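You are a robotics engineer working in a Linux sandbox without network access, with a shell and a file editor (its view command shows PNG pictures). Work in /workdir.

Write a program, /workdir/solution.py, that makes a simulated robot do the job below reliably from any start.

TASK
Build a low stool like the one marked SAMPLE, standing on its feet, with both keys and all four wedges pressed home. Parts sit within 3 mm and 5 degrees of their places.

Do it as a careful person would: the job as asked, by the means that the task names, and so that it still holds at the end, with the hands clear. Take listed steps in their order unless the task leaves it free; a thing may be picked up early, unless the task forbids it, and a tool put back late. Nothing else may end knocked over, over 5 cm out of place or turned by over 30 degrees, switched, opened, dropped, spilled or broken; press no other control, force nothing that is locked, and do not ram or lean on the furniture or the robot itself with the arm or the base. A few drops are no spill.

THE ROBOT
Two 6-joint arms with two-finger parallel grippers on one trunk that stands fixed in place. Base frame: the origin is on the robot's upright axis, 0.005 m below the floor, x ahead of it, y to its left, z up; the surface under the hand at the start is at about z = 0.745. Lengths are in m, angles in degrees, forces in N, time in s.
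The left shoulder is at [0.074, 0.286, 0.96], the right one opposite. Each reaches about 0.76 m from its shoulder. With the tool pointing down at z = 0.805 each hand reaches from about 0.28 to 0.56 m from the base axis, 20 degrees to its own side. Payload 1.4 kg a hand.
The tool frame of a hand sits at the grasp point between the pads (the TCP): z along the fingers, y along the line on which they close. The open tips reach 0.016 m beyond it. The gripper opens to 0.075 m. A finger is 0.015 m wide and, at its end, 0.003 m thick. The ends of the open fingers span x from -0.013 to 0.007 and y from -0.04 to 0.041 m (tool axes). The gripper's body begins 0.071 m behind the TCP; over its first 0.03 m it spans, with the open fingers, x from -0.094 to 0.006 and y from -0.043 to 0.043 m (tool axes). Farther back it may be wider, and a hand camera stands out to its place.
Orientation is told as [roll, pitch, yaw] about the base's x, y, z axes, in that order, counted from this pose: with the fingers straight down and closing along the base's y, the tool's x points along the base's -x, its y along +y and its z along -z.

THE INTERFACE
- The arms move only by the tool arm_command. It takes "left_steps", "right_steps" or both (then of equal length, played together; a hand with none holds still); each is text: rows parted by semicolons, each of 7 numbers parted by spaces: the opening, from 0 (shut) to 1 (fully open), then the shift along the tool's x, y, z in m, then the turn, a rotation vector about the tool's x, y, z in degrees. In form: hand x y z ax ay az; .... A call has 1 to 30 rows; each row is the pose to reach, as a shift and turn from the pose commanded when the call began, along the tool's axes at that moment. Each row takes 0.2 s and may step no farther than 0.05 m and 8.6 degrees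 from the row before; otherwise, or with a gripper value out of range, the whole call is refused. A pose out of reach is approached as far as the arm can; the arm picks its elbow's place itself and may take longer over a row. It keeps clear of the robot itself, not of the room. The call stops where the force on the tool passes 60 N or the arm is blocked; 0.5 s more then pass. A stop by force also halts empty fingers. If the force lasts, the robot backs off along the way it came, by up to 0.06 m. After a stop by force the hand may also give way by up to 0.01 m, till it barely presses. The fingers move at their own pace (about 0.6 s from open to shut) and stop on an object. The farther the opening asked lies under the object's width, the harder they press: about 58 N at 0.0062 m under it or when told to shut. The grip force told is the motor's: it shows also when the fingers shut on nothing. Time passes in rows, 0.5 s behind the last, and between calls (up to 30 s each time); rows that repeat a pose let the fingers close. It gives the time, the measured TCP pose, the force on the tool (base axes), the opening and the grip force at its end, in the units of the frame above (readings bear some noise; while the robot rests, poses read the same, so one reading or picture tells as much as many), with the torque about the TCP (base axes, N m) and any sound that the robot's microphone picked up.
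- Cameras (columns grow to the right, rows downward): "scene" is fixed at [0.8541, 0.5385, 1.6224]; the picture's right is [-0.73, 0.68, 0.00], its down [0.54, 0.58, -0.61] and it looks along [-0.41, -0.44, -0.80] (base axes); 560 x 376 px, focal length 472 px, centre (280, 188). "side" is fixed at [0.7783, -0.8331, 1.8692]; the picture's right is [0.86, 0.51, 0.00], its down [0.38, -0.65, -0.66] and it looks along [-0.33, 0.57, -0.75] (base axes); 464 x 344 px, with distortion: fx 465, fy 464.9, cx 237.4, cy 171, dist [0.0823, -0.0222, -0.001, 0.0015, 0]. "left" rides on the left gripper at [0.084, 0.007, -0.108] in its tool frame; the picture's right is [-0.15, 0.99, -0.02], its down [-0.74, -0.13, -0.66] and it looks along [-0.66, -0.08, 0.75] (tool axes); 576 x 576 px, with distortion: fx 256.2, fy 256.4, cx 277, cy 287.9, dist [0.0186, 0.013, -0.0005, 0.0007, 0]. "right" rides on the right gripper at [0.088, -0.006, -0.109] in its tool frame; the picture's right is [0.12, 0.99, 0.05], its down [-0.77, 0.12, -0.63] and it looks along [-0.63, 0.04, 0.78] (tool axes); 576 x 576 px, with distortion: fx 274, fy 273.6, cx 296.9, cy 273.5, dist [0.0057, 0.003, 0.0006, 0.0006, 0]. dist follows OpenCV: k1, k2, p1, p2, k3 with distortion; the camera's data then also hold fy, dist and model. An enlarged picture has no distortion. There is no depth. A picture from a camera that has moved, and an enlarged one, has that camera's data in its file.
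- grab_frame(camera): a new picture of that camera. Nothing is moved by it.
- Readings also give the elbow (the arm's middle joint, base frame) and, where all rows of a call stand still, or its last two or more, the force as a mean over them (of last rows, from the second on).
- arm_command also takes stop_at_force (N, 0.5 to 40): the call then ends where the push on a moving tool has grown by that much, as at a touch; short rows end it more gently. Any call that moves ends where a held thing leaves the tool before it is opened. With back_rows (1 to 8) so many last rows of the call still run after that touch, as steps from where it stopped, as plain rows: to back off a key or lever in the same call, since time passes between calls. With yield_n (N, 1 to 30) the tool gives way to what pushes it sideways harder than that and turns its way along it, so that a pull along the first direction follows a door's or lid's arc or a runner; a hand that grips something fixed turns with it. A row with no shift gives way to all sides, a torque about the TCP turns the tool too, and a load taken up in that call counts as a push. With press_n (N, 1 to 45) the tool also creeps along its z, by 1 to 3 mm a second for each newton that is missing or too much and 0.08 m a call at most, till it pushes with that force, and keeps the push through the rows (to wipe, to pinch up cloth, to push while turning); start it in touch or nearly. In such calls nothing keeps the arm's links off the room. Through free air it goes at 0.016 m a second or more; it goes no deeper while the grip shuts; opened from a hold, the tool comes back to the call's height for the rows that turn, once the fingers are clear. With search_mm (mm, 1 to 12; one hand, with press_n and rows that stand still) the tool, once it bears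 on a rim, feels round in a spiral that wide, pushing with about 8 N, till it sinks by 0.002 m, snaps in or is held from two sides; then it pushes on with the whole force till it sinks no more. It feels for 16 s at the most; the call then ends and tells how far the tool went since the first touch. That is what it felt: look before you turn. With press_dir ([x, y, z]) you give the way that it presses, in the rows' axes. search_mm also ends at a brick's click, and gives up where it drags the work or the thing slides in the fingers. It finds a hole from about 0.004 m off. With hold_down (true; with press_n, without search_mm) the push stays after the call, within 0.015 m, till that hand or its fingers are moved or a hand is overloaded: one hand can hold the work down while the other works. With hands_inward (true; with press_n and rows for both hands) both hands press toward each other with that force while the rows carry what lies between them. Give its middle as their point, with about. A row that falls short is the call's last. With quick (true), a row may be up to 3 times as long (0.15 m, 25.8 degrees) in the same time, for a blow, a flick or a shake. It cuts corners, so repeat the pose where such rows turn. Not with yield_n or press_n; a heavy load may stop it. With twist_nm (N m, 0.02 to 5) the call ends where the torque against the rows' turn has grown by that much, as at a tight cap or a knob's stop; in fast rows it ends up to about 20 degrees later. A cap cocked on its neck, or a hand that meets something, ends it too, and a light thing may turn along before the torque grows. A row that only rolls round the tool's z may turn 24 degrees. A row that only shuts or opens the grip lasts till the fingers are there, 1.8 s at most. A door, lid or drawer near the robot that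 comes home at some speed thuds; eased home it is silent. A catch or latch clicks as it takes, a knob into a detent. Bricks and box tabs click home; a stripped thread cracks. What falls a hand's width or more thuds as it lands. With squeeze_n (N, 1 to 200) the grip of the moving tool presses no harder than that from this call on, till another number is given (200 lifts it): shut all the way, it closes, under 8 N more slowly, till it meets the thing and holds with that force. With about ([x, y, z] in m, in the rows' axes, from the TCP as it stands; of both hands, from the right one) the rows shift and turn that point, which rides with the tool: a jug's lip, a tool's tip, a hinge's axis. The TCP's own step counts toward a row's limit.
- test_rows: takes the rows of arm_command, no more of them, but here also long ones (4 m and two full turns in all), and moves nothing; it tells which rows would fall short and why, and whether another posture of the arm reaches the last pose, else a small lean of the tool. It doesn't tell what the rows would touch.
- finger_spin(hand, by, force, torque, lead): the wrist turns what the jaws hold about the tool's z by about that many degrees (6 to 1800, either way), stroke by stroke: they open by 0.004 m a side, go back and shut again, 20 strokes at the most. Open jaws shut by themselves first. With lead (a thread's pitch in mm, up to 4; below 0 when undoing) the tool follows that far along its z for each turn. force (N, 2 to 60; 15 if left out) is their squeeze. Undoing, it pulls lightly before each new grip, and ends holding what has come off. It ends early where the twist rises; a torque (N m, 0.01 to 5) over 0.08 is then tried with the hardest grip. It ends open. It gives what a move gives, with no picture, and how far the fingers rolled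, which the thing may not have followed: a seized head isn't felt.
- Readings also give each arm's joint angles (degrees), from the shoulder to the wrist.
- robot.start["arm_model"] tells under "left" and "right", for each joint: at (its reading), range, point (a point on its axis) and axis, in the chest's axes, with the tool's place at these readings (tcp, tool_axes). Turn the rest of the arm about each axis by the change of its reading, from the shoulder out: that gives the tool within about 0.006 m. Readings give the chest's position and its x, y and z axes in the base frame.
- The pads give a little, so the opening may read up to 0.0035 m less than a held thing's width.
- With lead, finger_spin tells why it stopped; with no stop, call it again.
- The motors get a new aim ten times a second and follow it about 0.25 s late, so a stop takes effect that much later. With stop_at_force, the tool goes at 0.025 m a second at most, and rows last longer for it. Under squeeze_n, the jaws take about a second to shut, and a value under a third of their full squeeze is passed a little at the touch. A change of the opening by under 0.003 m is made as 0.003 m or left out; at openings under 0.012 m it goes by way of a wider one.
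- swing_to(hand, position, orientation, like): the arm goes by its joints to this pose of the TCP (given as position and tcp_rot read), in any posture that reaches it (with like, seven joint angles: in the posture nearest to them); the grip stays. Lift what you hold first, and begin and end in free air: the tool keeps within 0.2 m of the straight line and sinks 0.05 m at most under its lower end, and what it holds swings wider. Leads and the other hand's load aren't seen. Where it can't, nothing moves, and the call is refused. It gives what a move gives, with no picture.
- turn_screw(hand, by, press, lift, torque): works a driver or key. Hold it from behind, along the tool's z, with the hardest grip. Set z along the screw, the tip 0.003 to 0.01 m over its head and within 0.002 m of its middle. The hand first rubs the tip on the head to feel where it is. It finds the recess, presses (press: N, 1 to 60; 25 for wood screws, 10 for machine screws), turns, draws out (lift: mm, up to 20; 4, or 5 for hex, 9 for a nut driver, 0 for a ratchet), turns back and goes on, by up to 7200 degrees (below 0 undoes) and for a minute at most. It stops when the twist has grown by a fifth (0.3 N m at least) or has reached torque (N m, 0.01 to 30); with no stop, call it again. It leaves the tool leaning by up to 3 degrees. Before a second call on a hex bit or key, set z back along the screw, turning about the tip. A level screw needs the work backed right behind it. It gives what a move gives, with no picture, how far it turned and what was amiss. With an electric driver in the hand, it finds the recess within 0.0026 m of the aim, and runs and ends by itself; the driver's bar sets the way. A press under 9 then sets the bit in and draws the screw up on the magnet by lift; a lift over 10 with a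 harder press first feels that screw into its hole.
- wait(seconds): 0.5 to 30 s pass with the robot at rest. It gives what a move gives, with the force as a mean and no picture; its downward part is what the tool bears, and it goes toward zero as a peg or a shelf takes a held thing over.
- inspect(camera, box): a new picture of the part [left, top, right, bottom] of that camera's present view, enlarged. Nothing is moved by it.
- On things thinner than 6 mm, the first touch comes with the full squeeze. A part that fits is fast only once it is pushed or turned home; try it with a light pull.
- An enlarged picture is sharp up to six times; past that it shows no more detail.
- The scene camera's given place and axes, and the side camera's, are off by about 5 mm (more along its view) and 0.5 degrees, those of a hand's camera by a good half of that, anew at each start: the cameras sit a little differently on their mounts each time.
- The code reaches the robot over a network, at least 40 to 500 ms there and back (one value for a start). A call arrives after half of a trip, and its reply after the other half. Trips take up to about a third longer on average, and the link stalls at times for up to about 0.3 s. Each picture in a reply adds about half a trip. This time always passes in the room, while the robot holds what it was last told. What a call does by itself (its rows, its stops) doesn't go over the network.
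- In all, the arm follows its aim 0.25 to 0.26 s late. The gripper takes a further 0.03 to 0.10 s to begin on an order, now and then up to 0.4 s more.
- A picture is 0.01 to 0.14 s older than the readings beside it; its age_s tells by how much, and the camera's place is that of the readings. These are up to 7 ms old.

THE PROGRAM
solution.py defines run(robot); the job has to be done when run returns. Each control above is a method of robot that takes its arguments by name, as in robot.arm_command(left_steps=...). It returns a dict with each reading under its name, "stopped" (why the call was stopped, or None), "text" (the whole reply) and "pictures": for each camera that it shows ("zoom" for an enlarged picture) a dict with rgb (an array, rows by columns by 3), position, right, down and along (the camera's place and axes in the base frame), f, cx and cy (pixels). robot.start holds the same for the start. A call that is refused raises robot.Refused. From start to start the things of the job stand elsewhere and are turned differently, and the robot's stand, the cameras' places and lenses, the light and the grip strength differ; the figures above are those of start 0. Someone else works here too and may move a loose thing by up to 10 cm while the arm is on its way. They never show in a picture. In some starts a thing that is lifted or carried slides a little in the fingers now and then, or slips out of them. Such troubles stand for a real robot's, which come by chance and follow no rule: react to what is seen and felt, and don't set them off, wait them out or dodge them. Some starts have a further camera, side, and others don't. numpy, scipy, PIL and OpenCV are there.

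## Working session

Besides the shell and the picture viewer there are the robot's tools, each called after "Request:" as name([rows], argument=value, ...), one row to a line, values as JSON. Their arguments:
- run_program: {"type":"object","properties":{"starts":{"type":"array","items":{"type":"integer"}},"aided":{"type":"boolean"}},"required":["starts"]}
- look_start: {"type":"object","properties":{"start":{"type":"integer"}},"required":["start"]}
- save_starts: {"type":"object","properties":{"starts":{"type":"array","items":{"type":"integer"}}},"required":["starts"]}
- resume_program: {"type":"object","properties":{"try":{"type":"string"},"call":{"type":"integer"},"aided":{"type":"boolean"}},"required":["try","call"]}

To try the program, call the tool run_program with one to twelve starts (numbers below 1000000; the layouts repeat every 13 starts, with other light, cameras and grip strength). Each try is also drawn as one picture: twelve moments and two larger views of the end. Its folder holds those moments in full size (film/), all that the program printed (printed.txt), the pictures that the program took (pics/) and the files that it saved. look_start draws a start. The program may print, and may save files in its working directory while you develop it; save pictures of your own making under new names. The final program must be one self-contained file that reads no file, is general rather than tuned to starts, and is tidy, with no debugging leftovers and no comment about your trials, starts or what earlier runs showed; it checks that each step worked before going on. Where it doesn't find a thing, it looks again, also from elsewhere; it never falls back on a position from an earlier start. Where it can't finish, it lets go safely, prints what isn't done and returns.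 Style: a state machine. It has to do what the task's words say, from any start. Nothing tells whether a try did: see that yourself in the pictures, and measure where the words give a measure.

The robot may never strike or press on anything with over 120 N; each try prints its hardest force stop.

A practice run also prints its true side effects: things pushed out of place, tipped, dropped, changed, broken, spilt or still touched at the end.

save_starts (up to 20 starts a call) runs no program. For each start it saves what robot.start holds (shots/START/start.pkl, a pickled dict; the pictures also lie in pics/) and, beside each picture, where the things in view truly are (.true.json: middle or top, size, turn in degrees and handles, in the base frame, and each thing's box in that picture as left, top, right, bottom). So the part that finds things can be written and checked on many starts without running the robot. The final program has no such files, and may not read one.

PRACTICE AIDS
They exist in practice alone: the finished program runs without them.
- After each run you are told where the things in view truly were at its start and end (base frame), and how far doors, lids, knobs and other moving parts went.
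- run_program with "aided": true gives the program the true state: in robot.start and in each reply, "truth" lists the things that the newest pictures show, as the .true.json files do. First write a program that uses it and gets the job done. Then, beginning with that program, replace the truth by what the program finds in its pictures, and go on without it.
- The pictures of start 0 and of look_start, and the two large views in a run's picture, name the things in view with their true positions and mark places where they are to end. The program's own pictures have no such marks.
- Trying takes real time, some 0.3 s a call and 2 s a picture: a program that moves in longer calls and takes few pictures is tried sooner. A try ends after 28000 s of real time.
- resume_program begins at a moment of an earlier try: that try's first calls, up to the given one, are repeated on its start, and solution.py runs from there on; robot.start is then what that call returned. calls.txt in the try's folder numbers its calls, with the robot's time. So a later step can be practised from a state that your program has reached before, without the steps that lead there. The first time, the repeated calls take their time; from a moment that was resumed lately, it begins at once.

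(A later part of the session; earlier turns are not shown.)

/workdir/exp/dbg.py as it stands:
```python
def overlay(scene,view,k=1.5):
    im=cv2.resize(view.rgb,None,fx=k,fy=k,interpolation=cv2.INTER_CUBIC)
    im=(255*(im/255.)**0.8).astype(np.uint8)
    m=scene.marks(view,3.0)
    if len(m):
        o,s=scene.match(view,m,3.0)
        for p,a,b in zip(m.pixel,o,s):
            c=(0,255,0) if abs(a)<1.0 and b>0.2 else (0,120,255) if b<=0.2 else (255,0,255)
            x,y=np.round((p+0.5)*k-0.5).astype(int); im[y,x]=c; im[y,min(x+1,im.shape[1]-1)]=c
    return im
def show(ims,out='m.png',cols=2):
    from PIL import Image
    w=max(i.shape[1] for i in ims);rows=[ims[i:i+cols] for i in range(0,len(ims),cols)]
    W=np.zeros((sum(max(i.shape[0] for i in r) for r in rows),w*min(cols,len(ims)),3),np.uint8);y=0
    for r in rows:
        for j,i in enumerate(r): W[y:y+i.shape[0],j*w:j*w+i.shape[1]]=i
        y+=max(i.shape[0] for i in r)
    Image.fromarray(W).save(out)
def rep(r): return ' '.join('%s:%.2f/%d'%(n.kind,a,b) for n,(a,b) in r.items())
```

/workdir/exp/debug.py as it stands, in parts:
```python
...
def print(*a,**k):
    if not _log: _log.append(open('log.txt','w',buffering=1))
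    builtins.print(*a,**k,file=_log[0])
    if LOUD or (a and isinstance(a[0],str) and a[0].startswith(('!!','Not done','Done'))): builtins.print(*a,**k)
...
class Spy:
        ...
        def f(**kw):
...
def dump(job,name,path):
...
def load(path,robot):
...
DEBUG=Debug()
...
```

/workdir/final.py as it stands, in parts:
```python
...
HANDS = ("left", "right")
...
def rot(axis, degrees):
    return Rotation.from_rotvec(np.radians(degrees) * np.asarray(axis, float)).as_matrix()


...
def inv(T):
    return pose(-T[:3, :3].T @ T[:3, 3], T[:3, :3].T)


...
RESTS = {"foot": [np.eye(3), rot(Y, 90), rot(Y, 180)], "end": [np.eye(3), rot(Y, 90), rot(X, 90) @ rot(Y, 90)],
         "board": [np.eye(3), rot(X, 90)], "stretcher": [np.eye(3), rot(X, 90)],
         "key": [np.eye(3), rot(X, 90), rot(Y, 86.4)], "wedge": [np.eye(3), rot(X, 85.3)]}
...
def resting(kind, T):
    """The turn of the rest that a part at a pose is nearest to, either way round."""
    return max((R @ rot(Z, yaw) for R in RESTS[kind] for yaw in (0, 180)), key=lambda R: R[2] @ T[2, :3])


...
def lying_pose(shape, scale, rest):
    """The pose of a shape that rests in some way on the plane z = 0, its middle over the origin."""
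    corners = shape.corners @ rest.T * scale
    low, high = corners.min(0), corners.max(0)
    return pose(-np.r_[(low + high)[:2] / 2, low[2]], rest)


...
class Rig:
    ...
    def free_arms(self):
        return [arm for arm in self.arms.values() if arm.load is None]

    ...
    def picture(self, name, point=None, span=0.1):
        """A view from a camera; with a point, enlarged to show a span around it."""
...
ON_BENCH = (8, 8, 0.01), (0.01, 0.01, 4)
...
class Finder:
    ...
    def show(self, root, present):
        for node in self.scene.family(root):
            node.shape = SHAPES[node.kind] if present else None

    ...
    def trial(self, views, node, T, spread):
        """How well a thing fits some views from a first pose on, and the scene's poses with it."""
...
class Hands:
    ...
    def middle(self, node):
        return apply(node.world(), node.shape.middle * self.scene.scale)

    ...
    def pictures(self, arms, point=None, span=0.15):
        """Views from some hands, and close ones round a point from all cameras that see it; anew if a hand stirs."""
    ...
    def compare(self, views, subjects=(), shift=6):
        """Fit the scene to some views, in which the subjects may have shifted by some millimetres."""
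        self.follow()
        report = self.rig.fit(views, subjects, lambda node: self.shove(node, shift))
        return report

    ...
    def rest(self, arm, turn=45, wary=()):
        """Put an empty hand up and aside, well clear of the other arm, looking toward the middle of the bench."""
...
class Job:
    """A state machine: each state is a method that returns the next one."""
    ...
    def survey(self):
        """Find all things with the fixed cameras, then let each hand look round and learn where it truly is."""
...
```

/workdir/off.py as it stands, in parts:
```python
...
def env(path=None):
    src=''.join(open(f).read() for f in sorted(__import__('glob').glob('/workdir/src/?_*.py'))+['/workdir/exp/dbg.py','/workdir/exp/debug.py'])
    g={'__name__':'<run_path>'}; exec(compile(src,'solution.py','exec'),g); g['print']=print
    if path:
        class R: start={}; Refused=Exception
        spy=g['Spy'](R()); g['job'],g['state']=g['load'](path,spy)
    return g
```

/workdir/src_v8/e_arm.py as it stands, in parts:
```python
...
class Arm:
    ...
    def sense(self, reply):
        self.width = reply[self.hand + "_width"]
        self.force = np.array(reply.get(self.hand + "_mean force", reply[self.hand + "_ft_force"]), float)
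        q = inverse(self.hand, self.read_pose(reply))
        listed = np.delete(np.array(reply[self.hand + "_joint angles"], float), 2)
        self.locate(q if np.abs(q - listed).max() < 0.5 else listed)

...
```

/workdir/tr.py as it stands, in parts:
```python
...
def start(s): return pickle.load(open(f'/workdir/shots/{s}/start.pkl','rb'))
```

View /workdir/m.png

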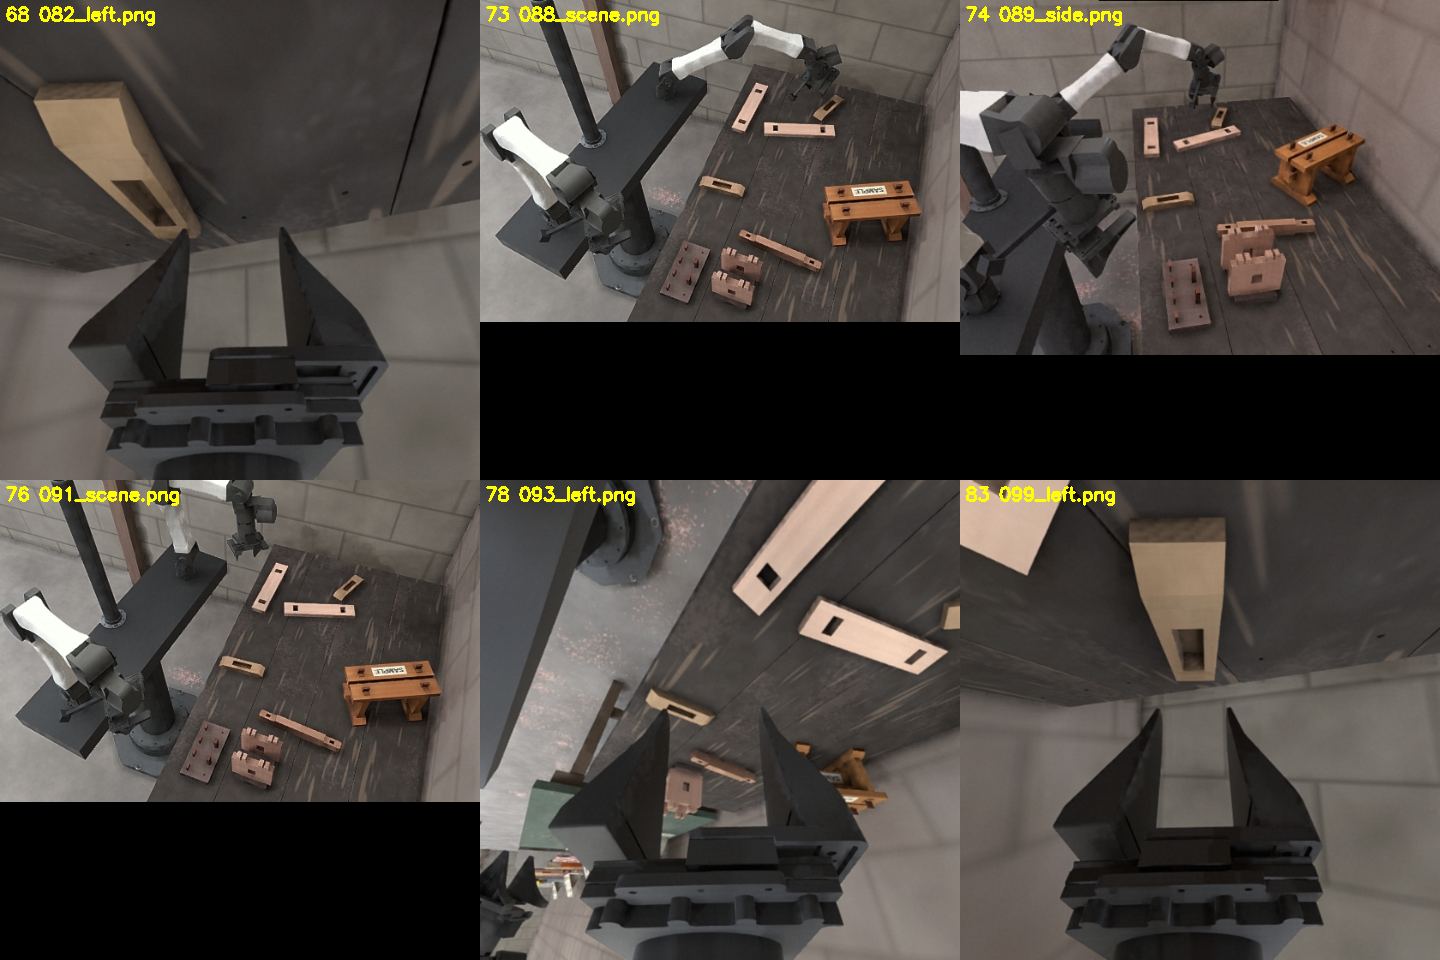

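```bash
cd /workdir && sed -n 60,449p src/d_vision.py
```

```text
        """Steps of woodiness and of brightness along columns and rows, at a blur in pixels."""
        if blur not in self._slopes:
            layers = cv2.GaussianBlur(np.dstack([self.wood, np.log(self.colour[..., 0] + 25)]), (0, 0), blur)
            steps = [cv2.Sobel(layers, cv2.CV_32F, dx, 1 - dx, ksize=3) * (2.5 * blur / 8) for dx in (1, 0)]
            self._slopes[blur] = np.dstack(steps)
        return self._slopes[blur]


class Node:
    """A frame in the scene, posed against its parent; with a shape, it is a thing whose place is known."""

    def __init__(self, kind, parent, T, shape=None, stuff=None):
        self.kind, self.parent, self.T, self.shape, self.stuff = kind, parent, T, shape, stuff
        self.unknowns, self.basis = None, np.eye(6)

    @property
    def tracked(self):
        return self.shape is not None and self.stuff != "robot"

    def world(self):
        return self.T if self.parent is None else self.parent.world() @ self.T

    def chain(self):
        return [self] + ([] if self.parent is None else self.parent.chain())


class Marks:
    """Points on the visible edges of things in one view, as arrays of equal length."""

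    def __init__(self, **arrays):
        self.__dict__.update(arrays)

    def __len__(self):
        return len(self.pixel)

    def __getitem__(self, which):
        return Marks(**{name: values[which] for name, values in self.__dict__.items()})


class Scene:
    """The poses of things, hands and cameras and the parts' scale, with their joint covariance."""

    def __init__(self, scale, scale_spread):
        self.nodes = []
        self.scale = scale
        self.values = np.zeros(1)
        self.cov = np.array([[scale_spread ** 2]])

    # -- bookkeeping ---------------------------------------------------------

    def reserve(self, spreads):
        """Add plain unknowns to the estimate and return their indices."""
        start = len(self.cov)
        self.cov = np.pad(self.cov, (0, len(spreads)))
        self.cov[start:, start:] = np.diag(np.square(spreads))
        self.values = np.pad(self.values, (0, len(spreads)))
        return np.arange(start, len(self.cov))

    def tie(self, unknowns, others, matrix):
        """Expect some unknowns to follow others linearly."""
        mixing = np.eye(len(self.cov))
        mixing[np.ix_(unknowns, others)] = matrix
        self.cov = mixing @ self.cov @ mixing.T

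    @staticmethod
    def spread(millimetres, degrees):
        return np.r_[np.broadcast_to(millimetres, 3) / 1000, np.radians(np.broadcast_to(degrees, 3))]

    def add(self, node, millimetres=None, degrees=None):
        if millimetres is not None:
            node.unknowns = self.reserve(self.spread(millimetres, degrees))
        self.nodes.append(node)
        return node

    def loosen(self, node, millimetres, degrees, axes=None):
        """Allow that a node has moved along and about its own axes, or those of some pose."""
        R = np.eye(3) if axes is None else node.world()[:3, :3].T @ axes[:3, :3]
        root = np.kron(np.eye(2), R) * self.spread(millimetres, degrees)
        self.cov[np.ix_(node.unknowns, node.unknowns)] += root @ root.T

    def reset(self, node, parent, T, millimetres, degrees, axes=None):
        """Forget what was known of a node and pose it afresh."""
        node.parent, node.T = parent, T
        self.cov[node.unknowns, :] = self.cov[:, node.unknowns] = 0
        self.loosen(node, millimetres, degrees, axes)

    def family(self, root):
        return [node for node in self.nodes if root in node.chain()]

    def size_of(self, node):
        return 1.0 if node.stuff == "robot" else self.scale

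    def solid(self, node, T=None):
        return Solid(node.shape, self.size_of(node), node.world() if T is None else T)

    def snapshot(self):
        return [node.T for node in self.nodes], self.scale, self.values

    def restore(self, base, step=None):
        poses, self.scale, self.values = base
        if step is not None:
            self.scale, self.values = self.scale + step[0], self.values + step
        for node, T in zip(self.nodes, poses):
            if step is not None and node.unknowns is not None:
                twist = node.basis @ step[node.unknowns]
                T = T @ pose(twist[:3], turned(twist[3:]))
            node.T = T

    def motion(self, node, points):
        """How points fixed to a node move in the world with each unknown."""
        result = np.zeros((len(points), 3, len(self.cov)))
        for link in node.chain():
            if link.unknowns is not None:
                T = link.world()
                swept = np.cross(T[:3, :3].T, (points - T[:3, 3])[:, None]).transpose(0, 2, 1)
                result[:, :, link.unknowns] = T[:3, :3] @ link.basis[:3] + swept @ link.basis[3:]
        return result

    # -- what a view should show ---------------------------------------------

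    def cast(self, view, pixels):
        """Depth, index of the thing (-1 for none) and surface normal behind each pixel."""
        camera = view.camera.world()
        rays = view.rays(pixels) @ camera[:3, :3].T
        lengths = np.linalg.norm(rays, axis=1)
        depth, owner = np.full(len(rays), np.inf), np.full(len(rays), -1)
        normal = np.tile(Z, (len(rays), 1))
        for index, node in enumerate(self.nodes):
            if node.shape is None:
                continue
            T, size = node.world(), self.size_of(node)
            offset = apply(T, node.shape.middle * size) - camera[:3, 3]
            reach = offset @ offset - (node.shape.radius * size) ** 2
            near = np.flatnonzero((rays @ offset / lengths > math.sqrt(max(reach, 0))) | (reach < 0))
            if len(near):
                t, n = node.shape.cast(apply(inv(T), camera[:3, 3]) / size, rays[near] @ T[:3, :3] / size)
                first = t < depth[near]
                hit = near[first]
                depth[hit], owner[hit], normal[hit] = t[first], index, n[first] @ T[:3, :3].T
        return depth, owner, normal

    def marks(self, view, spacing=6.0):
        """Sample the edges that the view should show, with their response to the unknowns."""
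        camera = view.camera.world()
        back = inv(camera)
        owner, edge, where, points, heading = [], [], [], [], []
        for index, node in enumerate(self.nodes):
            if not node.tracked:
                continue
            ends = apply(back @ node.world(), node.shape.edges * self.size_of(node))
            pixels = view.project(ends)
            lengths = np.linalg.norm(pixels[:, 1] - pixels[:, 0], axis=1)
            shown = np.all((pixels.max(1) > 0) & (pixels.min(1) < view.size), axis=1) & (ends[..., 2].max(1) > 0.03)
            counts = np.where(shown & (lengths > 3), np.clip(lengths / spacing, 1, 150), 0).astype(int)
            which = np.repeat(np.arange(len(ends)), counts)
            t = (np.arange(len(which)) - np.repeat(np.cumsum(counts) - counts, counts) + 0.5) / counts[which]
            owner.append(np.full(len(which), index))
            edge.append(which)
            where.append(t)
            heading.append(ends[which, 1] - ends[which, 0])
            points.append(ends[which, 0] + t[:, None] * heading[-1])
        m = Marks(owner=np.concatenate(owner), edge=np.concatenate(edge), where=np.concatenate(where),
                  point=np.vstack(points), heading=np.vstack(heading), pixel=view.project(np.vstack(points)))
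        m = m[view.inside(m.pixel, 5) & (m.point[:, 2] > 0.03)]
        m = m[self.cast(view, m.pixel)[0] > m.point[:, 2] - 0.0006]
        m.tangent = view.project(m.point + 1e-3 * m.heading) - m.pixel
        m.tangent /= np.linalg.norm(m.tangent, axis=1, keepdims=True)
        m.normal = m.tangent[:, ::-1] * (-1, 1)
        m = self._classify(view, m)
        world = apply(camera, m.point)
        lens = np.zeros((len(m), 2, 3))
        lens[:, 0, 0], lens[:, 1, 1] = view.focal[:, None] / m.point[:, 2]
        lens[:, :, 2] = -(m.pixel - view.centre) / m.point[:, 2:]
        moved = -self.motion(view.camera, world)
        for index in np.unique(m.owner):
            node, own = self.nodes[index], m.owner == index
            moved[own] += self.motion(node, world[own])
            moved[own, :, 0] = (world[own] - node.world()[:3, 3]) / self.scale
        m.flow = lens @ camera[:3, :3].T @ moved
        m.across = np.einsum("ni,nij->nj", m.normal, m.flow)
        return m

    def _classify(self, view, m):
        """Keep the marks that part two unlike surfaces; say which side is wood or lit."""
        offsets = np.array([-2.5, -0.4, 0.4, 2.5])[:, None, None]
        depth, owner, normal = self.cast(view, (m.pixel + offsets * m.normal).reshape(-1, 2))
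        depth, owner, normal = depth.reshape(4, -1), owner.reshape(4, -1), normal.reshape(4, -1, 3)
        stuff = np.array([node.stuff for node in self.nodes] + ["bench"], object)[owner]
        alike = (owner[:-1] == owner[1:]) & (np.sum(normal[:-1] * normal[1:], axis=2) > 0.9)
        steady = alike | ((owner[:-1] == owner[1:]) & (stuff[1:] == "robot"))
        jump = np.abs(np.minimum(depth[1], 9) - np.minimum(depth[2], 9)) > 0.004
        dark = np.array([node.kind in PINS for node in self.nodes] + [False])[owner]
        pale = ~dark & ((stuff == "wood") | (stuff == "rack"))
        paler, lit = (dark[1] & pale[2]) * 1.0 - (dark[2] & pale[1]), normal[2, :, 2] - normal[1, :, 2]
        m.wood = np.where(paler == 0, (stuff[2] == "wood") * 1.0 - (stuff[1] == "wood"), 0.0)
        m.lit = np.sign(paler + np.where((stuff[1] == stuff[2]) & ~jump & (np.abs(lit) > 0.5), np.sign(lit), 0.0))
        m.bold = (m.wood != 0) | (paler != 0)
        m.clean = steady[0] & steady[2]
        masked = (stuff == "robot") & (depth < m.point[:, 2])
        return m[(~alike[1] | jump) & ~masked.any(0)]

    # -- coarse search -------------------------------------------------------

    @staticmethod
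    def _scores(view, m, shifts, blur):
        """How well each set of shifted marks lies on steps of the picture."""
        pixels = m.pixel + shifts
        slopes = lookup(view.slopes(blur), pixels)
        across = slopes[..., :2] * m.normal[:, :1] + slopes[..., 2:] * m.normal[:, 1:]
        along = slopes[..., :2] * m.tangent[:, :1] + slopes[..., 2:] * m.tangent[:, 1:]
        outline = across[..., 0] * m.wood
        outline = (outline - 0.5 * np.abs(along[..., 0])) / (np.abs(outline) + np.abs(along[..., 0]) + 0.35)
        crease = np.abs(across[..., 1]) * np.where(across[..., 1] * m.lit < 0, 0.4, 1.0)
        crease = 0.6 * (crease - 0.7 * np.abs(along[..., 1])) / (crease + np.abs(along[..., 1]) + 0.15)
        return np.sum(np.where(m.wood != 0, outline, crease) * view.inside(pixels), axis=1)

    def search(self, sights, cov):
        """The step of the unknowns, within their covariance, that lays each view's marks best on its picture."""
        sights = [(view, m[np.unique(np.linspace(0, len(m) - 1, 260).astype(int))]) for view, m in sights if len(m)]
        if not sights:
            return np.zeros(len(cov))
        across = np.vstack([m.across for _, m in sights])
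        variances, axes = np.linalg.eigh(cov)
        root = axes * np.sqrt(np.maximum(variances, 0))
        _, gains, modes = np.linalg.svd(across @ root / math.sqrt(len(across)), full_matrices=False)
        count = min(6, int(np.sum(gains > 0.5)))
        if count == 0 or gains[0] < 0.9:
            return np.zeros(len(cov))
        gains, basis = gains[:count], root @ modes[:count].T
        flows = [(m.flow @ basis).reshape(-1, count).T.astype(np.float32) for _, m in sights]

        def rate(guesses, blur):
            scores = [self._scores(view, m, (guesses.astype(np.float32) @ flow).reshape(len(guesses), -1, 2), blur)
                      for (view, m), flow in zip(sights, flows)]
            far = np.linalg.norm(guesses, axis=1)
            return sum(scores) / len(across) - 0.003 * far ** 2 - 0.03 * np.maximum(far - 3.5, 0) ** 2

        blur = 1.5
        while np.prod(2 * np.round(2.8 * gains / (1.3 * blur)) + 1) > 3000:
            blur *= 2
        reaches = np.round(2.8 * gains / (1.3 * blur)).astype(int)
        grid = np.array(list(itertools.product(*[range(-r, r + 1) for r in reaches])), float)
        order = np.argsort(-rate(grid * 1.3 * blur / gains, blur))
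        seeds = []
        for cell in grid[order[:60]]:
            if len(seeds) < 4 and all(np.abs(cell - other).max() > 1 for other in seeds):
                seeds.append(cell)
        guesses = np.array(seeds + [np.zeros(count)]) * 1.3 * blur / gains
        moves = np.vstack([np.zeros(count), np.eye(count), -np.eye(count)]) / gains
        while True:
            for stride in (0.8, 0.8, 0.8, 0.4, 0.4, 0.4):
                tried = guesses[:, None] + moves * stride * blur
                rates = rate(tried.reshape(-1, count), blur).reshape(len(guesses), -1)
                gain = np.maximum(rates - rates[:, :1], 0)
                merged = guesses + (gain / np.maximum(gain.max(1, keepdims=True), 1e-9)) @ moves * stride * blur
                tried = np.concatenate([tried, merged[:, None]], axis=1)
                rates = np.column_stack([rates, rate(merged, blur)])
                guesses = tried[np.arange(len(guesses)), rates.argmax(1)]
            if blur <= 1.5:
                return basis @ guesses[rates.max(1).argmax()]
            blur /= 2

    def seek(self, views, node):
        """Search for one thing in all views together, everything else staying where it is."""
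        marks, own = [self.marks(view) for view in views], np.isin(np.arange(len(self.cov)), node.unknowns)
        sights = [(view, m[m.owner == self.nodes.index(node)]) for view, m in zip(views, marks)]
        return self.search(sights, self.cov * np.outer(own, own))

    # -- fine fit ------------------------------------------------------------

    @staticmethod
    def match(view, m, reach):
        """For each mark, the offset of the likeliest step across it, and how marked that step is."""
        steps = np.arange(-reach - 1.5, reach + 1.6, 0.5)
        line = m.pixel[:, None] + steps[:, None] * m.normal[:, None]
        colour = np.mean([lookup(view.colour, line + k * m.tangent[:, None]) for k in (-2, -1, 0, 1, 2)], axis=0)
        change = colour[:, 4:] + colour[:, 3:-1] - colour[:, 1:-3] - colour[:, :-4]
        steps = steps[2:-2]
        size = np.linalg.norm(change, axis=2)
        contrast = size / (colour[:, 2:-2, 0] + 30)
        woody = lookup(view.wood, line[:, 4:]) - lookup(view.wood, line[:, :-4])
        sense = (np.where(woody * m.wood[:, None] < 0, 0.15, 1.0)
                 * np.where(change[..., 0] * m.lit[:, None] < 0, 0.4, 1.0))
        peak = np.pad((size[:, 1:-1] >= size[:, :-2]) & (size[:, 1:-1] > size[:, 2:]), ((0, 0), (1, 1)))
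        strength = peak * sense * contrast ** 2 / (contrast ** 2 + 0.2 ** 2)
        best = np.clip((strength * np.exp(-0.5 * (steps / (0.5 * reach)) ** 2)).argmax(1), 1, len(steps) - 2)
        rows = np.arange(len(m))
        before, at, after = (size[rows, best + k] for k in (-1, 0, 1))
        fraction = np.clip(0.5 * (before - after) / np.minimum(before - 2 * at + after, -1e-6), -0.5, 0.5)
        return steps[best] + 0.5 * fraction, strength[rows, best]

    def _weights(self, view, m, strength):
        """The information of each mark; marks along one edge share their errors."""
        _, line, counts = np.unique(m.owner * 1000 + m.edge, return_inverse=True, return_counts=True)
        variance = 0.3 ** 2 + (0.00012 * view.focal[0] / m.point[:, 2]) ** 2
        return strength * np.where(m.clean, 1.0, 0.25) / variance / np.maximum(counts[line] / 3, 1)

    def _solve(self, views, base, step, reaches, skip=()):
        """Iterate the fit from a step; return the new step and the information gained."""
        for reach in reaches:
            self.restore(base, step)
            rows = []
            for view in views:
                m = self.marks(view)
                m = m[~np.isin(m.owner, skip)]
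                if len(m):
                    offset, strength = self.match(view, m, reach)
                    rows.append((m.across, offset, self._weights(view, m, strength)))
            if not rows:
                return step, np.zeros_like(self.cov)
            J, offset, weight = (np.concatenate(column) for column in zip(*rows))
            target = offset + J @ step
            for width in (0.5 * reach, 0.35 * reach, 0.25 * reach):
                robust = weight / (1 + ((target - J @ step) / max(width, 0.7)) ** 2) ** 2
                information = J.T @ (J * robust[:, None])
                step = self.cov @ np.linalg.solve(np.eye(len(step)) + information @ self.cov, J.T @ (robust * target))
        return step, information

    def agreement(self, views):
        """For each thing in view: the share of its marks that lie on a step, and their number."""
        tally = {}
        for view in views:
            m = self.marks(view)
            if len(m):
                offset, strength = self.match(view, m, 3.0)
                slack = np.maximum(1.0, 0.0003 * view.focal[0] / m.point[:, 2])
                good = (np.abs(offset) < slack) & (strength > 0.2)
                weight = np.where(m.bold, 1.0, 0.4) * np.where(m.clean, 1.0, 0.4)
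                for index in np.unique(m.owner):
                    own = m.owner == index
                    tally[index] = tally.get(index, 0) + np.array([weight[own] @ good[own], weight[own].sum()])
        return {self.nodes[index]: (good / total, total) for index, (good, total) in tally.items()}

    def fit(self, views, step=None):
        """Update the estimate from simultaneous views, perhaps from a first step on; return each thing's agreement."""
        base = self.snapshot()
        if step is None:
            step, cov = np.zeros(len(self.cov)), self.cov
            for view in views:
                step, cov = self._lock_on(view, base, step, cov)
        step, information = self._solve(views, base, step, (5.0, 3.0))
        self.restore(base, step)
        report = self.agreement(views)
        doubted = [self.nodes.index(node) for node, (share, _) in report.items() if share < 0.45]
        if doubted:
            step, information = self._solve(views, base, step, (3.0,), doubted)
            self.restore(base, step)
        self.cov = self._narrowed(self.cov, information)
        return report

    def measure(self, view, root):
        """Update the estimate from one thing alone that already lies on its picture."""
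        base, skip = self.snapshot(), [index for index, node in enumerate(self.nodes) if root not in node.chain()]
        step, information = self._solve([view], base, np.zeros(len(self.cov)), (3.0,), skip)
        self.restore(base, step)
        self.cov = self._narrowed(self.cov, information)

    def _lock_on(self, view, base, step, cov):
        """Search for all things together, then for one after the other, each narrowing the next search."""
        self.restore(base, step)
        m = self.marks(view)
        if len(m) < 8:
            return step, cov
        own = [node.unknowns for node in view.camera.chain() if node.unknowns is not None]
        shared = np.concatenate(own)
        camera_only = cov[:, shared] @ np.linalg.pinv(cov[np.ix_(shared, shared)], hermitian=True) @ cov[shared]
        jump = self.search([(view, m)], camera_only)
        if jump.any():
            step = step + jump
            cov = self._narrowed(cov, m.across.T @ m.across / (len(m) * 4.0 ** 2 / 6))
            self.restore(base, step)
            m = self.marks(view)
        start = step
        things, counts = np.unique(m.owner, return_counts=True)
        for index in things[np.argsort(-counts)]:
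            part = m[m.owner == index]
            part.pixel = part.pixel + part.flow @ (step - start)
            if len(part) < 6:
                continue
            jump = self.search([(view, part)], cov)
            if jump.any():
                if self._scores(view, part, (part.flow @ jump)[None], 1.5)[0] > 0.2 * len(part):
                    step = step + jump
                    cov = self._narrowed(cov, part.across.T @ part.across / (len(part) * 1.5 ** 2 / 6))
        return step, cov

    @staticmethod
    def _narrowed(cov, information):
        cov = cov @ np.linalg.inv(np.eye(len(cov)) + information @ cov)
        return (cov + cov.T) / 2
```

```bash
cd /workdir && sed -n 400,540p src/h_plan.py; cat exp/inject.py
```

```text
        """Whether a part lying at a pose is off the site and can later be taken from there to any of some slots."""
        return (plan_gaps(self.footprint(part.kind, T), T[None], [self.zone_solid()])[0] > 0.012
                and all(self.delivery(part, T, slot, layout) for slot in slots))

    def unready(self, layout):
        """The boards and the stretcher that have to be moved before the first end is stood up."""
        return [part for part, T in layout.items() if part.kind in ("board", "stretcher") and not self.slots[FIRST].part
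                and not self.is_ready(part, T, layout, self.goals(part.kind))]

    def next_move(self, layout, placed):
        """The next (part, slot or None, plan) that clears the site or sets a foot on it; None if there is none."""
        unready = sorted(self.unready(layout), key=lambda part: part.kind != "stretcher")
        for part in unready:
            plan = self.aside(part, layout, self.goals(part.kind))
            if plan:
                return part, None, plan
        feet = [part for part in layout if part.kind == "foot" and part not in placed]
        for part in unready + feet:
            plan = self.tug(part, layout)
            if plan:
                return part, None, plan
        slots = [slot for slot in self.slots[FEET] if slot not in placed.values()]
        for slot, part in itertools.product(slots, feet):
            way, others = self.site @ slot.way(self.scene.scale), self.waiting(self.slots[0], layout, part)
            if clearances(self.solid("foot", way[-1:]), others, 0.01)[0] > 0.008:
                plan = self.choose("foot", layout[part], way, self.rig.free_arms(), others, self.rig.busy())
                if plan:
                    return part, slot, plan
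        for part in feet:
            plan = self.aside(part, layout, slots)
            if plan:
                return part, None, plan
        return None

    def free_spots(self, kind, T, others):
        """Poses on the bench for a part lying as it does at a pose, with their crowding and their gap to the site."""
        lie = lying_pose(SHAPES[kind], self.scene.scale, resting(kind, T))
        x, y, yaw = np.random.default_rng(2).uniform((0.2, -0.75, 0), (0.7, 0.75, 360), (12000, 3)).T
        spots, outline = flat_poses(x, y, self.rig.floor(), yaw) @ lie, self.footprint(kind, T)
        room = np.minimum(plan_gaps(outline, spots, others), self.on_bench(outline, spots) + 0.005)
        spots, room = spots[room > 0.018][:2500], room[room > 0.018][:2500]
        return spots, 0.05 / np.minimum(room, 0.08), plan_gaps(outline, spots, [self.zone_solid()])

    def parking(self, arm):
        """A free place on which a hand can set its load down as it lay; failing that, the one that it came from."""
        part = arm.load
        spots, crowding, off_site = self.free_spots(part.kind, arm.source, self.rig.things() + self.rig.partner(arm))
        tools = spots @ inv(part.T)
        costs = crowding + (off_site < 0.02) + np.maximum(arm.strain(tools), arm.strain(lifted(tools, 0.04)))
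        usable = (index for index in np.argsort(costs)[:100] if np.isfinite(costs[index]))
        return next((spots[index] for index in usable if self.is_passable(arm, spots[[index]])), arm.source)

    def is_passable(self, arm, way):
        """Whether a hand can take its load along a way as it holds it now."""
        tools = way @ inv(arm.load.T)
        return (arm.leeway(tools).min() > -1
                and self.rig.room(arm, inverse(arm.hand, tools), arm.gripped, self.rig.things()).min() > -0.003)

    def aside(self, part, layout, slots):
        """A plan that puts a part where it can later be taken to its slot, or a step nearer to that."""
        scale, kind, start = self.scene.scale, part.kind, layout[part]
        grasps, arms = self.grasps(kind, start), self.rig.free_arms()
        if not len(grasps.T) or (kind not in LOOSE and not rest_of(kind, start)):
            return None
        others, margin = self.waiting(self.slots[0], layout, part), MARGINS[rest_of(kind, start) > 0]
        spots, crowding, off_site = self.free_spots(kind, start, others)
        lying = {arm: self.lying_costs(arm, grasps, spots) for arm in self.rig.arms.values()}
        bring = np.min([(lying[arm] + self.taking_costs(arm, kind, start, others)).min(1) for arm in arms], axis=0)
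        onward = []
        for slot in slots:
            around, options = self.built(slot, self.site) + self.holding * (slot in self.slots[THREADED]), []
            for arm, flip in itertools.product(self.arms_for(kind), FLIPS):
                way = self.site @ slot.way(scale) @ flip
                placing = self.hand_costs(arm, grasps, way, around, 0.008) + arm.strain(way[:, None] @ grasps.T).max(0)
                options.append((lying[arm] + placing).min(1))
            onward.append(np.min(options, axis=0))
        if kind == "foot":
            later = np.min(onward, axis=0) + crowding
        else:
            nearness = np.where(off_site > 0.022, 0.05 / np.maximum(off_site, 0.01), np.inf)
            later = np.max(onward, axis=0) + crowding + nearness
        for hops in range(4):
            costs = bring + later
            for index in np.argsort(costs)[:25]:
                spot = spots[index]
                if np.isfinite(costs[index]) and (kind == "foot" or hops or self.is_ready(part, spot, layout, slots)):
                    plan = self.choose(kind, start, way_down(spot), arms, others, self.rig.busy(), margin)
                    if plan:
                        return plan
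            by_grasp = {arm: (lying[arm] + later[:, None]).min(0, initial=np.inf) for arm in arms}
            later = crowding + np.min([(lying[arm] + by_grasp[arm]).min(1) for arm in arms], axis=0)
        return None

    def handier(self, part, layout, roll=0):
        """A plan that sets a part down in easy reach, rolled by some degrees so that it drops onto its next face."""
        kind, start, arms = part.kind, layout[part], self.rig.free_arms()
        grasps, others = self.grasps(kind, start), self.waiting(self.slots[0], layout, part)
        after, before = (pose(R=RESTS[kind][rest_of(kind, start) - back]) for back in (roll > 0, 0))
        spots, crowding, off_site = self.free_spots(kind, after, others)
        onward = np.min([self.lying_costs(arm, self.grasps(kind, after), spots).min(1) for arm in arms], axis=0)
        spots = spots @ inv(after) @ blend(before, after, roll / 90)
        spots = lifted(spots, self.rig.floor() + 0.001 - heights(self.solid(kind, spots)).min(initial=1))
        steps = np.array([pose(0.045 * before[2, :3]), np.eye(4)])
        options = []
        for arm in arms:
            costs = (self.taking_costs(arm, kind, start, others) + self.hand_costs(arm, grasps, spots[:1], [], 0.002)
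                     + np.max([arm.strain(spots[:, None] @ step @ grasps.T) for step in steps], axis=0))
            costs = costs.min(1) + onward + crowding + MOVE * (off_site < 0.03)
            options += [(costs[index], arm, spots[index]) for index in np.flatnonzero(np.isfinite(costs))]
        if DEBUG: print('  tip options',len(options),np.sort([o[0] for o in options])[:5])
        plans = (self.choose(kind, start, spot @ steps, [arm], others, self.rig.busy(), MARGINS[1], FLIPS[:1])
                 for _, arm, spot in sorted(options, key=lambda option: option[0])[:60])
        return next(filter(None, plans), None)

    def tug(self, part, layout):
        """For a part that no hand can take squarely: a plan to take it askew, so that the closing fingers turn it."""
        kind, start, arms = part.kind, layout[part], self.rig.free_arms()
        grasps, others = self.grasps(kind, start), self.waiting(self.slots[0], layout, part)
        if any(np.isfinite(self.taking_costs(arm, kind, start, others)).any() for arm in arms):
            return None
        options = []
        for arm, skew, (grasp, width, cost) in itertools.product(arms, both_ways(10, 20, 30), zip(*grasps)):
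            pivot = apply(start @ grasp, PAD)
            swung = np.array([pose(pivot, rot(Z, share * skew)) @ pose(-pivot) @ start for share in (0.3, 0.65, 1)])
            strain = arm.strain(np.array([swung[-1], lifted(swung[-1], 0.045)]) @ grasp).max()
            if np.isfinite(strain):
                options.append((cost + strain + (skew / 20) ** 2, arm, swung, grasp, width))
        for _, arm, swung, grasp, width in sorted(options, key=lambda option: option[0]):
            path = inverse(arm.hand, np.array([lifted(swung[-1] @ grasp, h) for h in (0, 0.012, 0.025, 0.045)]))
            if (self.rig.room(arm, path, FULL_OPENING, others + [self.solid(kind, start)], limit=0.003).min() > 0.002
                    and clearances(self.solid(kind, swung), others, 0.01).min() > 0.006):
                inward = unit((arm.shoulder - start[:3, 3]) * (1, 1, 0))
                spots = np.array([shifted(swung[-1], pull * inward) for pull in (0.06, 0.03, 0.0)])
                free = ((clearances(self.solid(kind, spots), others, 0.02) > 0.018)
                        & (self.on_bench(self.footprint(kind, start), spots) > 0))
                spot = spots[free.argmax() if free.any() else -1]
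                return Plan(arm, inv(start) @ swung[-1], grasp, width, FULL_OPENING, way_down(spot))
        return None


import fcntl,inspect as _ins
def _pop():
    with open('/workdir/cases.txt','r+') as f:
        fcntl.flock(f,fcntl.LOCK_EX); L=f.read().split('\n'); f.seek(0); f.truncate(); f.write('\n'.join(L[1:])); return L[0]
CASES=[]; JOB=[]
_play=Rig.play
def play(self,plans,hold=0,**o):
    job=JOB[0] if JOB else None
    if job and CASES and job.carrier() in plans and len(plans)==1:
        arm=job.carrier(); slot,where,frac=CASES[0]; names=[f.function for f in _ins.stack(0)]
        ns=job.next_slot()
        ok=job.slots.index(ns)==slot and ns.kind==arm.load.kind and {'lift':'fetch' in names and 'glide' in names,'travel':'carry' in names and 'travel' in names,'lineup':'line_up' in names,'stop':'bring' in names and 'line_up' not in names}[where]
        if ok:
            CASES.pop(0); rows=plans[arm]; _play(self,{arm:rows[:max(1,int(len(rows)*frac))]},0)
            print('!! INJECT',slot,arm.load.kind,where,frac,'height %.0f'%(1000*(heights(self.scene.solid(arm.load,arm.load.world()[None]))[0]-self.floor())),'[%d]'%self.robot.n)
            if where!='stop':
                arm.grip=(arm.gripped+0.004)/FULL_OPENING; _play(self,{arm:[(arm.aim,arm.lean)]},4)
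                arm.grip=0; _play(self,{arm:[(arm.aim,arm.lean)]},4)
            arm.aim=arm.q
            raise Setback('injected')
    return _play(self,plans,hold,**o)
Rig.play=play
_next=Job.next_step
def next_step(self):
    if not JOB:
        JOB.append(self); line=_pop(); print('!! CASE',line)
        for c in line.split(';'):
            a,b,f=c.split(); CASES.append((int(a),b,float(f)))
        JOB.append(CASES[-1][0])
    st=_next(self)
    if not CASES and st.__name__=='fetch_part' and self.slots.index(self.next_slot())>max(JOB[1],4*(JOB[1]>1)):
        print('!! recovered [%d]'%self.rig.robot.n); return None
    return st
Job.next_step=next_step
```

```bash
cd /workdir && sed -n '/^class Arm/,/def strain/p' src/e_arm.py; sed -n '/    def play/,/    def glide(/p' src/f_rig.py; cat off.py; grep -n "" runs/071_start67/calls.txt | sed -n 30,150p | awk '{printf "%s:%s ",$1,substr($4,1,1)}' | sed 's/[0-9]*:\([0-9]*:\)/\1/g'
```

```text
class Arm:
    """One arm: where it truly is, learnt from its camera, and commands that allow for its friction."""

    def __init__(self, robot, scene, hand):
        self.scene, self.hand, self.side = scene, hand, 1 if hand == "left" else -1
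        self.shoulder = JOINT_PLACES[0] * (1, -self.side, 1)
        self.errors = scene.reserve(np.radians([0.5, 0.35, 0.4, 2.5, 1.7, 2.5]))
        self.wander = scene.reserve(np.radians(WANDER[0]))
        self.skew = scene.reserve(scene.spread((2, 2, 1.5), (0.15, 0.35, 0.15)))
        scene.values[[self.skew[4], self.errors[1]]] = np.radians([-0.9, 0.35])
        # The joints may be off by degrees, yet in mid-reach the fingertips are off by millimetres only.
        usual = tool_pose((0.42, 0.3 * self.side, 0.85))
        effect = jacobian(hand, joint_frames(hand, inverse(hand, usual)), usual[:3, 3])
        scene.tie(self.skew[:3], self.errors, -effect[:3])
        self.tool = scene.add(Node(hand + " tool", None, np.eye(4)))
        self.tool.unknowns = np.r_[self.errors, self.wander, self.skew]
        self.mount = inv(self.read_pose(robot.start)) @ camera_pose(robot.start["pictures"][hand])
        self.camera = scene.add(Node(hand, self.tool, self.mount), 3.0, 0.35)
        self.palm = scene.add(Node(hand + " palm", self.tool, np.eye(4), palm_shape(self.mount), "robot"))
        self.fingers = [scene.add(Node(hand + " finger", self.tool, np.eye(4), finger_shape(side), "robot"))
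                        for side in (1, -1)]
        self.links = [scene.add(Node(hand + " link", None, np.eye(4), shape, "robot")) for shape in link_shapes()]
        self.q = np.delete(np.array(robot.start[hand + "_joint angles"], float), 2)
        self.lean, self.lead = np.zeros(6), np.zeros(6)
        self.aim = self.q.copy()
        self.grip, self.width, self.force = 1.0, FULL_OPENING, np.zeros(3)
        self.load, self.gripped, self.fumbles = None, 0.0, 0
        self.source = self.way_out = None
        self.sense(robot.start)

    def read_pose(self, reply):
        turn = Rotation.from_euler("xyz", reply[self.hand + "_tcp_rot"], degrees=True).as_matrix()
        return pose(reply[self.hand + "_position"], turn @ DOWN)

    def sense(self, reply):
        self.width = reply[self.hand + "_width"]
        self.force = np.array(reply.get(self.hand + "_mean force", reply[self.hand + "_ft_force"]), float)
        q = inverse(self.hand, self.read_pose(reply))
        listed = np.delete(np.array(reply[self.hand + "_joint angles"], float), 2)
        self.locate(q if np.abs(q - listed).max() < 0.5 else listed)

    def sense_picture(self, data):
        """A hand's picture carries a newer reading of that hand."""
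        q = inverse(self.hand, camera_pose(data) @ inv(self.mount))
        if np.abs(q - self.q).max() < 3:
            self.locate(q)

    def locate(self, q):
        """Pose the arm's nodes from read joint angles; what has moved is known less well."""
        scene = self.scene
        keep = np.exp(-np.abs(q - self.q) / 3.0 - 0.02)
        scene.values = scene.values.copy()
        scene.values[self.wander] *= keep
        scene.cov[self.wander, :] *= keep[:, None]
        scene.cov[:, self.wander] *= keep
        scene.cov[self.wander, self.wander] += (1 - keep ** 2) * np.radians(WANDER[int(self.load is not None)]) ** 2
        self.q = q
        frames = joint_frames(self.hand, self.joints())
        T = self.tool.T = frames[-1]
        local = np.kron(np.eye(2), T[:3, :3].T) @ jacobian(self.hand, frames, T[:3, 3])
        nudged = self.skewing(joint_frames(self.hand, q), 1e-5 * np.eye(7, 6))
        self.tool.basis = np.hstack([local, local, local @ np.radians(nudged[:6] - nudged[6]).T / 1e-5])
        for link, frame in zip(self.links, frames[1:4]):
            link.T = frame
        gap = self.width if self.load is None else self.gripped
        for finger, side in zip(self.fingers, (1, -1)):
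            finger.T = pose((0, side * gap / 2, 0))

    def skewing(self, frames, nudges=0.0):
        """The angles by which the joints are off through the shift and turn of the whole workspace."""
        point, twist = frames[-1, :3, 3], np.eye(6)
        twist[:3, 3:] = np.cross(np.eye(3), point - self.shoulder).T
        effect = np.linalg.lstsq(jacobian(self.hand, frames, point), twist, rcond=None)[0]
        return bounded(np.degrees((self.scene.values[self.skew] + nudges) @ effect.T))

    def error(self, q):
        """True joint angles less read ones, at some read ones."""
        values, frames = self.scene.values, joint_frames(self.hand, q)
        steady = np.degrees(values[self.errors] + values[self.wander]) - BACKLASH * self.lean
        return steady + sag(self.hand, frames) + self.skewing(frames)

    def joints(self):
        return self.q + self.error(self.q)

    def reading(self, true):
        """What the motors would read at some true joint angles."""
        q = true
        for _ in range(12):
            miss = true - q - self.error(q)
            q = q + 0.85 * miss
            if np.abs(miss).max() < 0.01:
                break
        return q

    def leeway(self, T):
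        """Roughly how many degrees the motors stay within their limits at a tool pose or a stack of them."""
        shift, turn = 0.1 * self.scene.values[self.skew].reshape(2, 3)
        true = inverse(self.hand, T)
        nudged = inverse(self.hand, pose(self.shoulder + shift, turned(turn)) @ pose(-self.shoulder) @ T)
        read = true - bounded(10 * (nudged - true)) - np.degrees(self.scene.values[self.errors])
        return np.fmin(leeway(read), (true[..., 2] - 22) / 2)

    def strain(self, T, least=2.5):
    def play(self, plans, hold=0):
        """Send each arm's rows, then hold the last ones; a stop on the way is a setback."""
        count = max(map(len, plans.values())) + hold
        for first in range(0, count, 30):
            span = range(first, min(first + 30, count))
            parts = {arm: [rows[min(i, len(rows) - 1)] for i in span] for arm, rows in plans.items()}
            reply = self.robot.arm_command(**{arm.hand + "_steps": arm.text(rows) for arm, rows in parts.items()})
            self.sense(reply)
            for arm, rows in parts.items():
                arm.aim, arm.lean = (arm.q, 0 * arm.lean) if reply["stopped"] else rows[-1]
            if reply["stopped"]:
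                raise Setback(reply["stopped"])

    def travel(self, arm, T):
        """Take a tool through free air to a pose."""
        goal, arm.way_out = inverse(arm.hand, T), None
        stops = self.route(arm, goal) if arm.leeway(T) > -1 else None
        if stops is None:
            raise NoWay("no free way for the %s arm" % arm.hand)
        self.play({arm: arm.rows([q for stop in stops for q in (stop, stop)])}, 2)
        arm.trim(0.8)

    def line(self, arm, poses, step, leads=()):
        """Rows that take a tool straight through some poses."""
        legs = [straight(arm, A, B, step) for A, B in zip([arm.tool.T, *poses], poses)]
        if any(leg is None for leg in legs):
            raise Setback("a pose is beyond the %s arm's reach" % arm.hand)
        leads = itertools.pairwise([arm.lead, *(leads or np.zeros((len(legs), 6)))])
        leads = [np.linspace(*pair, len(leg) + 1)[1:] for pair, leg in zip(leads, legs)]
        return arm.rows(np.vstack(legs), np.vstack(leads))

    def glide(self, arm, *poses, step=0.012, leads=()):
"""offline helper: load the debug build and a state pickle"""
import os
os.environ['OMP_NUM_THREADS']=os.environ['OPENBLAS_NUM_THREADS']='1'
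import sys,runpy,types
def env(path=None):
    src=''.join(open(f).read() for f in sorted(__import__('glob').glob('/workdir/src/?_*.py'))+['/workdir/exp/dbg.py','/workdir/exp/debug.py'])
    g={'__name__':'<run_path>'}; exec(compile(src,'solution.py','exec'),g); g['print']=print
    if path:
        class R: start={}; Refused=Exception
        spy=g['Spy'](R()); g['job'],g['state']=g['load'](path,spy)
    return g
30:g 31:g 32:g 33:a 34:g 35:a 36:g 37:a 38:a 39:a 40:a 41:g 42:a 43:g 44:a 45:a 46:a 47:a 48:a 49:g 50:g 51:g 52:a 53:g 54:a 55:g 56:a 57:a 58:a 59:g 60:a 61:g 62:a 63:a 64:a 65:a 66:a 67:a 68:g 69:g 70:g 71:a 72:g 73:a 74:a 75:a 76:a 77:g 78:g 79:a 80:g 81:g 82:g 83:g 84:g 85:g 86:a 87:g 88:a 89:g 90:a 91:a 92:a 93:g 94:a 95:a 96:g 97:a 98:a 99:a 100:a 101:a 102:g 103:g 104:g 105:a 106:g 107:a 108:g 109:a 110:a 111:a 112:g 113:a 114:g 115:a 116:a 117:a 118:a 119:g 120:a 121:a 122:a 123:a 124:g 125:g 126:a 127:g 128:g 129:g 130:g 131:g 132:g 133:a 134:g 135:a 136:g 137:a 138:a 139:a 140:a 141:g 142:a 143:g 144:a 145:a 146:a 147:a 148:g 149:a 150:a 
```

Request:
save_starts(starts=[62,67])

```text
shots/62: start.pkl, pics/000_scene.true.json, pics/000_right.true.json, pics/000_left.true.json, pics/000_side.true.json
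shots/67: start.pkl, pics/000_scene.true.json, pics/000_right.true.json, pics/000_left.true.json, pics/000_side.true.json
```

```bash
cd /workdir && cat > exp/rests.py <<'EOF'


def collect(job):
    rig,hands=job.rig,job.hands
    for arm in rig.free_arms(): hands.rest(arm)
    job.far=[rig.picture(name) for name in (*rig.fixed_cameras,*HANDS)]
    hands.compare(job.far)
    job.close={part:hands.pictures([],hands.middle(part),3*part.shape.radius) for part in job.parts if part.shape and part.parent is rig.bench}
    job.truth=rig.robot.truth
    for v in job.far: v._slopes={}
    dump(job,'next_step','rests.pkl')
def run(robot):
    robot=Spy(robot); DEBUG.z0=0.74
    if 'scene' not in robot.start.get('pictures',{}) or robot.start['time']>0:
        now=robot.start; robot.start=pickle.load(open('/workdir/shots/%s/start.pkl'%open('/workdir/which.txt').read().strip(),'rb'))
        job=Job(robot)
        for arm in job.rig.arms.values(): arm.sense(now); arm.aim=arm.q
    else: job=Job(robot)
    job.survey(); collect(job)
EOF
echo 62 > which.txt; ./mkd.sh "" exp/rests.py; sed -n '/    def rows/,/    def trim/p' src/e_arm.py
```

```text
    def rows(self, path, leads=()):
        """Rows that take the true joints along a path, the command leading them by some angles."""
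        last, at = self.aim, self.joints()
        rows = []
        for q, self.lead in itertools.zip_longest(path, leads, fillvalue=np.zeros(6)):
            self.lean = np.clip(self.lean + (q - at) / (0.25 * FRICTION), -1, 1)
            at = q
            aim = self.reading(q) + FRICTION * self.lean + self.lead
            aim = np.clip(aim, JOINT_LIMITS[:, 0] + 0.3, JOINT_LIMITS[:, 1] - 0.3)
            rows += [(step, self.lean) for step in self._steps(last, aim)]
            last = aim
        return rows

    def _steps(self, start, goal):
        """Joint angles from start to goal, close enough together for a row each."""
        for count in itertools.count(int(np.abs(goal - start).max() / 9.0) + 1):
            steps = np.linspace(start, goal, count + 1)
            tools = [forward(self.hand, q) for q in steps]
            if all(distance(A, B) < 0.045 and angle_between(A, B) < 7.8 for A, B in zip(tools, tools[1:])):
                return steps[1:]

    def text(self, rows):
        origin = inv(forward(self.hand, self.aim))
        steps = [origin @ forward(self.hand, aim) for aim, _ in rows]
        return "; ".join(" ".join("%.6f" % v for v in (self.grip, *T[:3, 3], *np.degrees(rotvec(T)))) for T in steps)
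```

Request:
resume_program(try="071_start62", call=75, aided=true)

```text
start 62: the program ran to its end; ended at 187 s after 48 calls; force stops 0; side effects: none; picture: runs/073_start62/film.png
truly, at the start (base frame, m): stool stretcher middle [0.677, -0.047, 0.77], turned -178.0 degrees; stool end middle [0.603, -0.165, 0.822], turned -83.0 degrees; stool foot middle [0.488, 0.077, 0.76], turned 97.0 degrees; seat board middle [0.437, 0.258, 0.758], turned 31.0 degrees; tusk key middle [0.476, -0.21, 0.783], turned -83.0 degrees; stool end middle [0.612, -0.24, 0.822], turned -83.0 degrees; stool foot middle [0.543, 0.604, 0.76], turned 161.0 degrees; seat board middle [0.549, 0.447, 0.758], turned -156.0 degrees; tusk key middle [0.483, -0.266, 0.783], turned -83.0 degrees; tenon wedge middle [0.42, -0.172, 0.774], turned -83.0 degrees; tenon wedge middle [0.425, -0.217, 0.774], turned -83.0 degrees; tenon wedge middle [0.43, -0.262, 0.774], turned -83.0 degrees; tenon wedge middle [0.436, -0.306, 0.774], turned -83.0 degrees
truly, at the end (base frame, m): stool stretcher middle [0.677, -0.047, 0.77], turned -178.0 degrees; stool end middle [0.603, -0.165, 0.822], turned -83.0 degrees; stool foot middle [0.409, 0.087, 0.76], turned 100.0 degrees; seat board middle [0.335, 0.472, 0.758], turned 94.0 degrees; tusk key middle [0.476, -0.21, 0.783], turned -83.0 degrees; stool end middle [0.612, -0.24, 0.822], turned -83.0 degrees; stool foot middle [0.611, 0.609, 0.76], turned 164.0 degrees; seat board middle [0.549, 0.447, 0.758], turned -156.0 degrees; tusk key middle [0.483, -0.266, 0.783], turned -83.0 degrees; tenon wedge middle [0.42, -0.172, 0.774], turned -83.0 degrees; tenon wedge middle [0.425, -0.217, 0.774], turned -83.0 degrees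; tenon wedge middle [0.43, -0.262, 0.774], turned -83.0 degrees; tenon wedge middle [0.436, -0.306, 0.774], turned -83.0 degrees
```

```bash
cd /workdir && cat > t70.py <<'EOF'
import off,numpy as np,sys,time
for p in sys.argv[1:]:
    g=off.env('runs/%s/rests.pkl'%p); globals().update({k:v for k,v in g.items() if not k.startswith('__')})
    job=g['job']; rig=job.rig; f=job.finder; sc=job.scene
    print('==',p)
    for part,views in job.close.items():
        shape=part.shape; spot=part.T@inv(lying_pose(shape,sc.scale,resting(part.kind,part.T)))
        f.show(part,False); out=[]
        rests=[np.eye(3)]+[rot(Z,yaw)@r for r in RESTS[part.kind][1:] for yaw in (0,180)]
        for name,vs in (('scene',job.far[:1]),('close'+str([v.camera.kind for v in views]),views)):
            t=time.time()
            out.append('%s %s %.0fs'%(name,' '.join('%.2f'%f.trial(vs,part,spot@lying_pose(shape,sc.scale,r),ON_BENCH)[0] for r in rests),time.time()-t))
        f.show(part,True); print(part.kind,part.T[:2,3]*1000,' | '.join(out))
EOF
python3 t70.py 073_start62
```

```text
== 073_start62
board [548.6 449.6] scene 0.85 0.45 0.49 0s | close['left', 'scene', 'side'] 0.94 0.22 0.22 1s
board [334.3 473.8] scene 0.74 0.13 0.33 0s | close['right', 'scene', 'side'] 0.92 0.24 0.24 0s
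stretcher [676.9 -45.7] scene 0.85 0.33 0.33 0s | close['left', 'right', 'scene', 'side'] 0.91 0.31 0.06 1s
foot [610.5 611.5] scene 0.51 0.62 0.50 0.57 0.57 0s | close['scene', 'side'] 0.89 0.30 0.13 0.64 0.64 0s
foot [408.1  88.2] scene 0.81 0.45 0.50 0.75 0.75 0s | close['left', 'right', 'scene', 'side'] 0.92 0.18 0.22 0.69 0.69 1s
```

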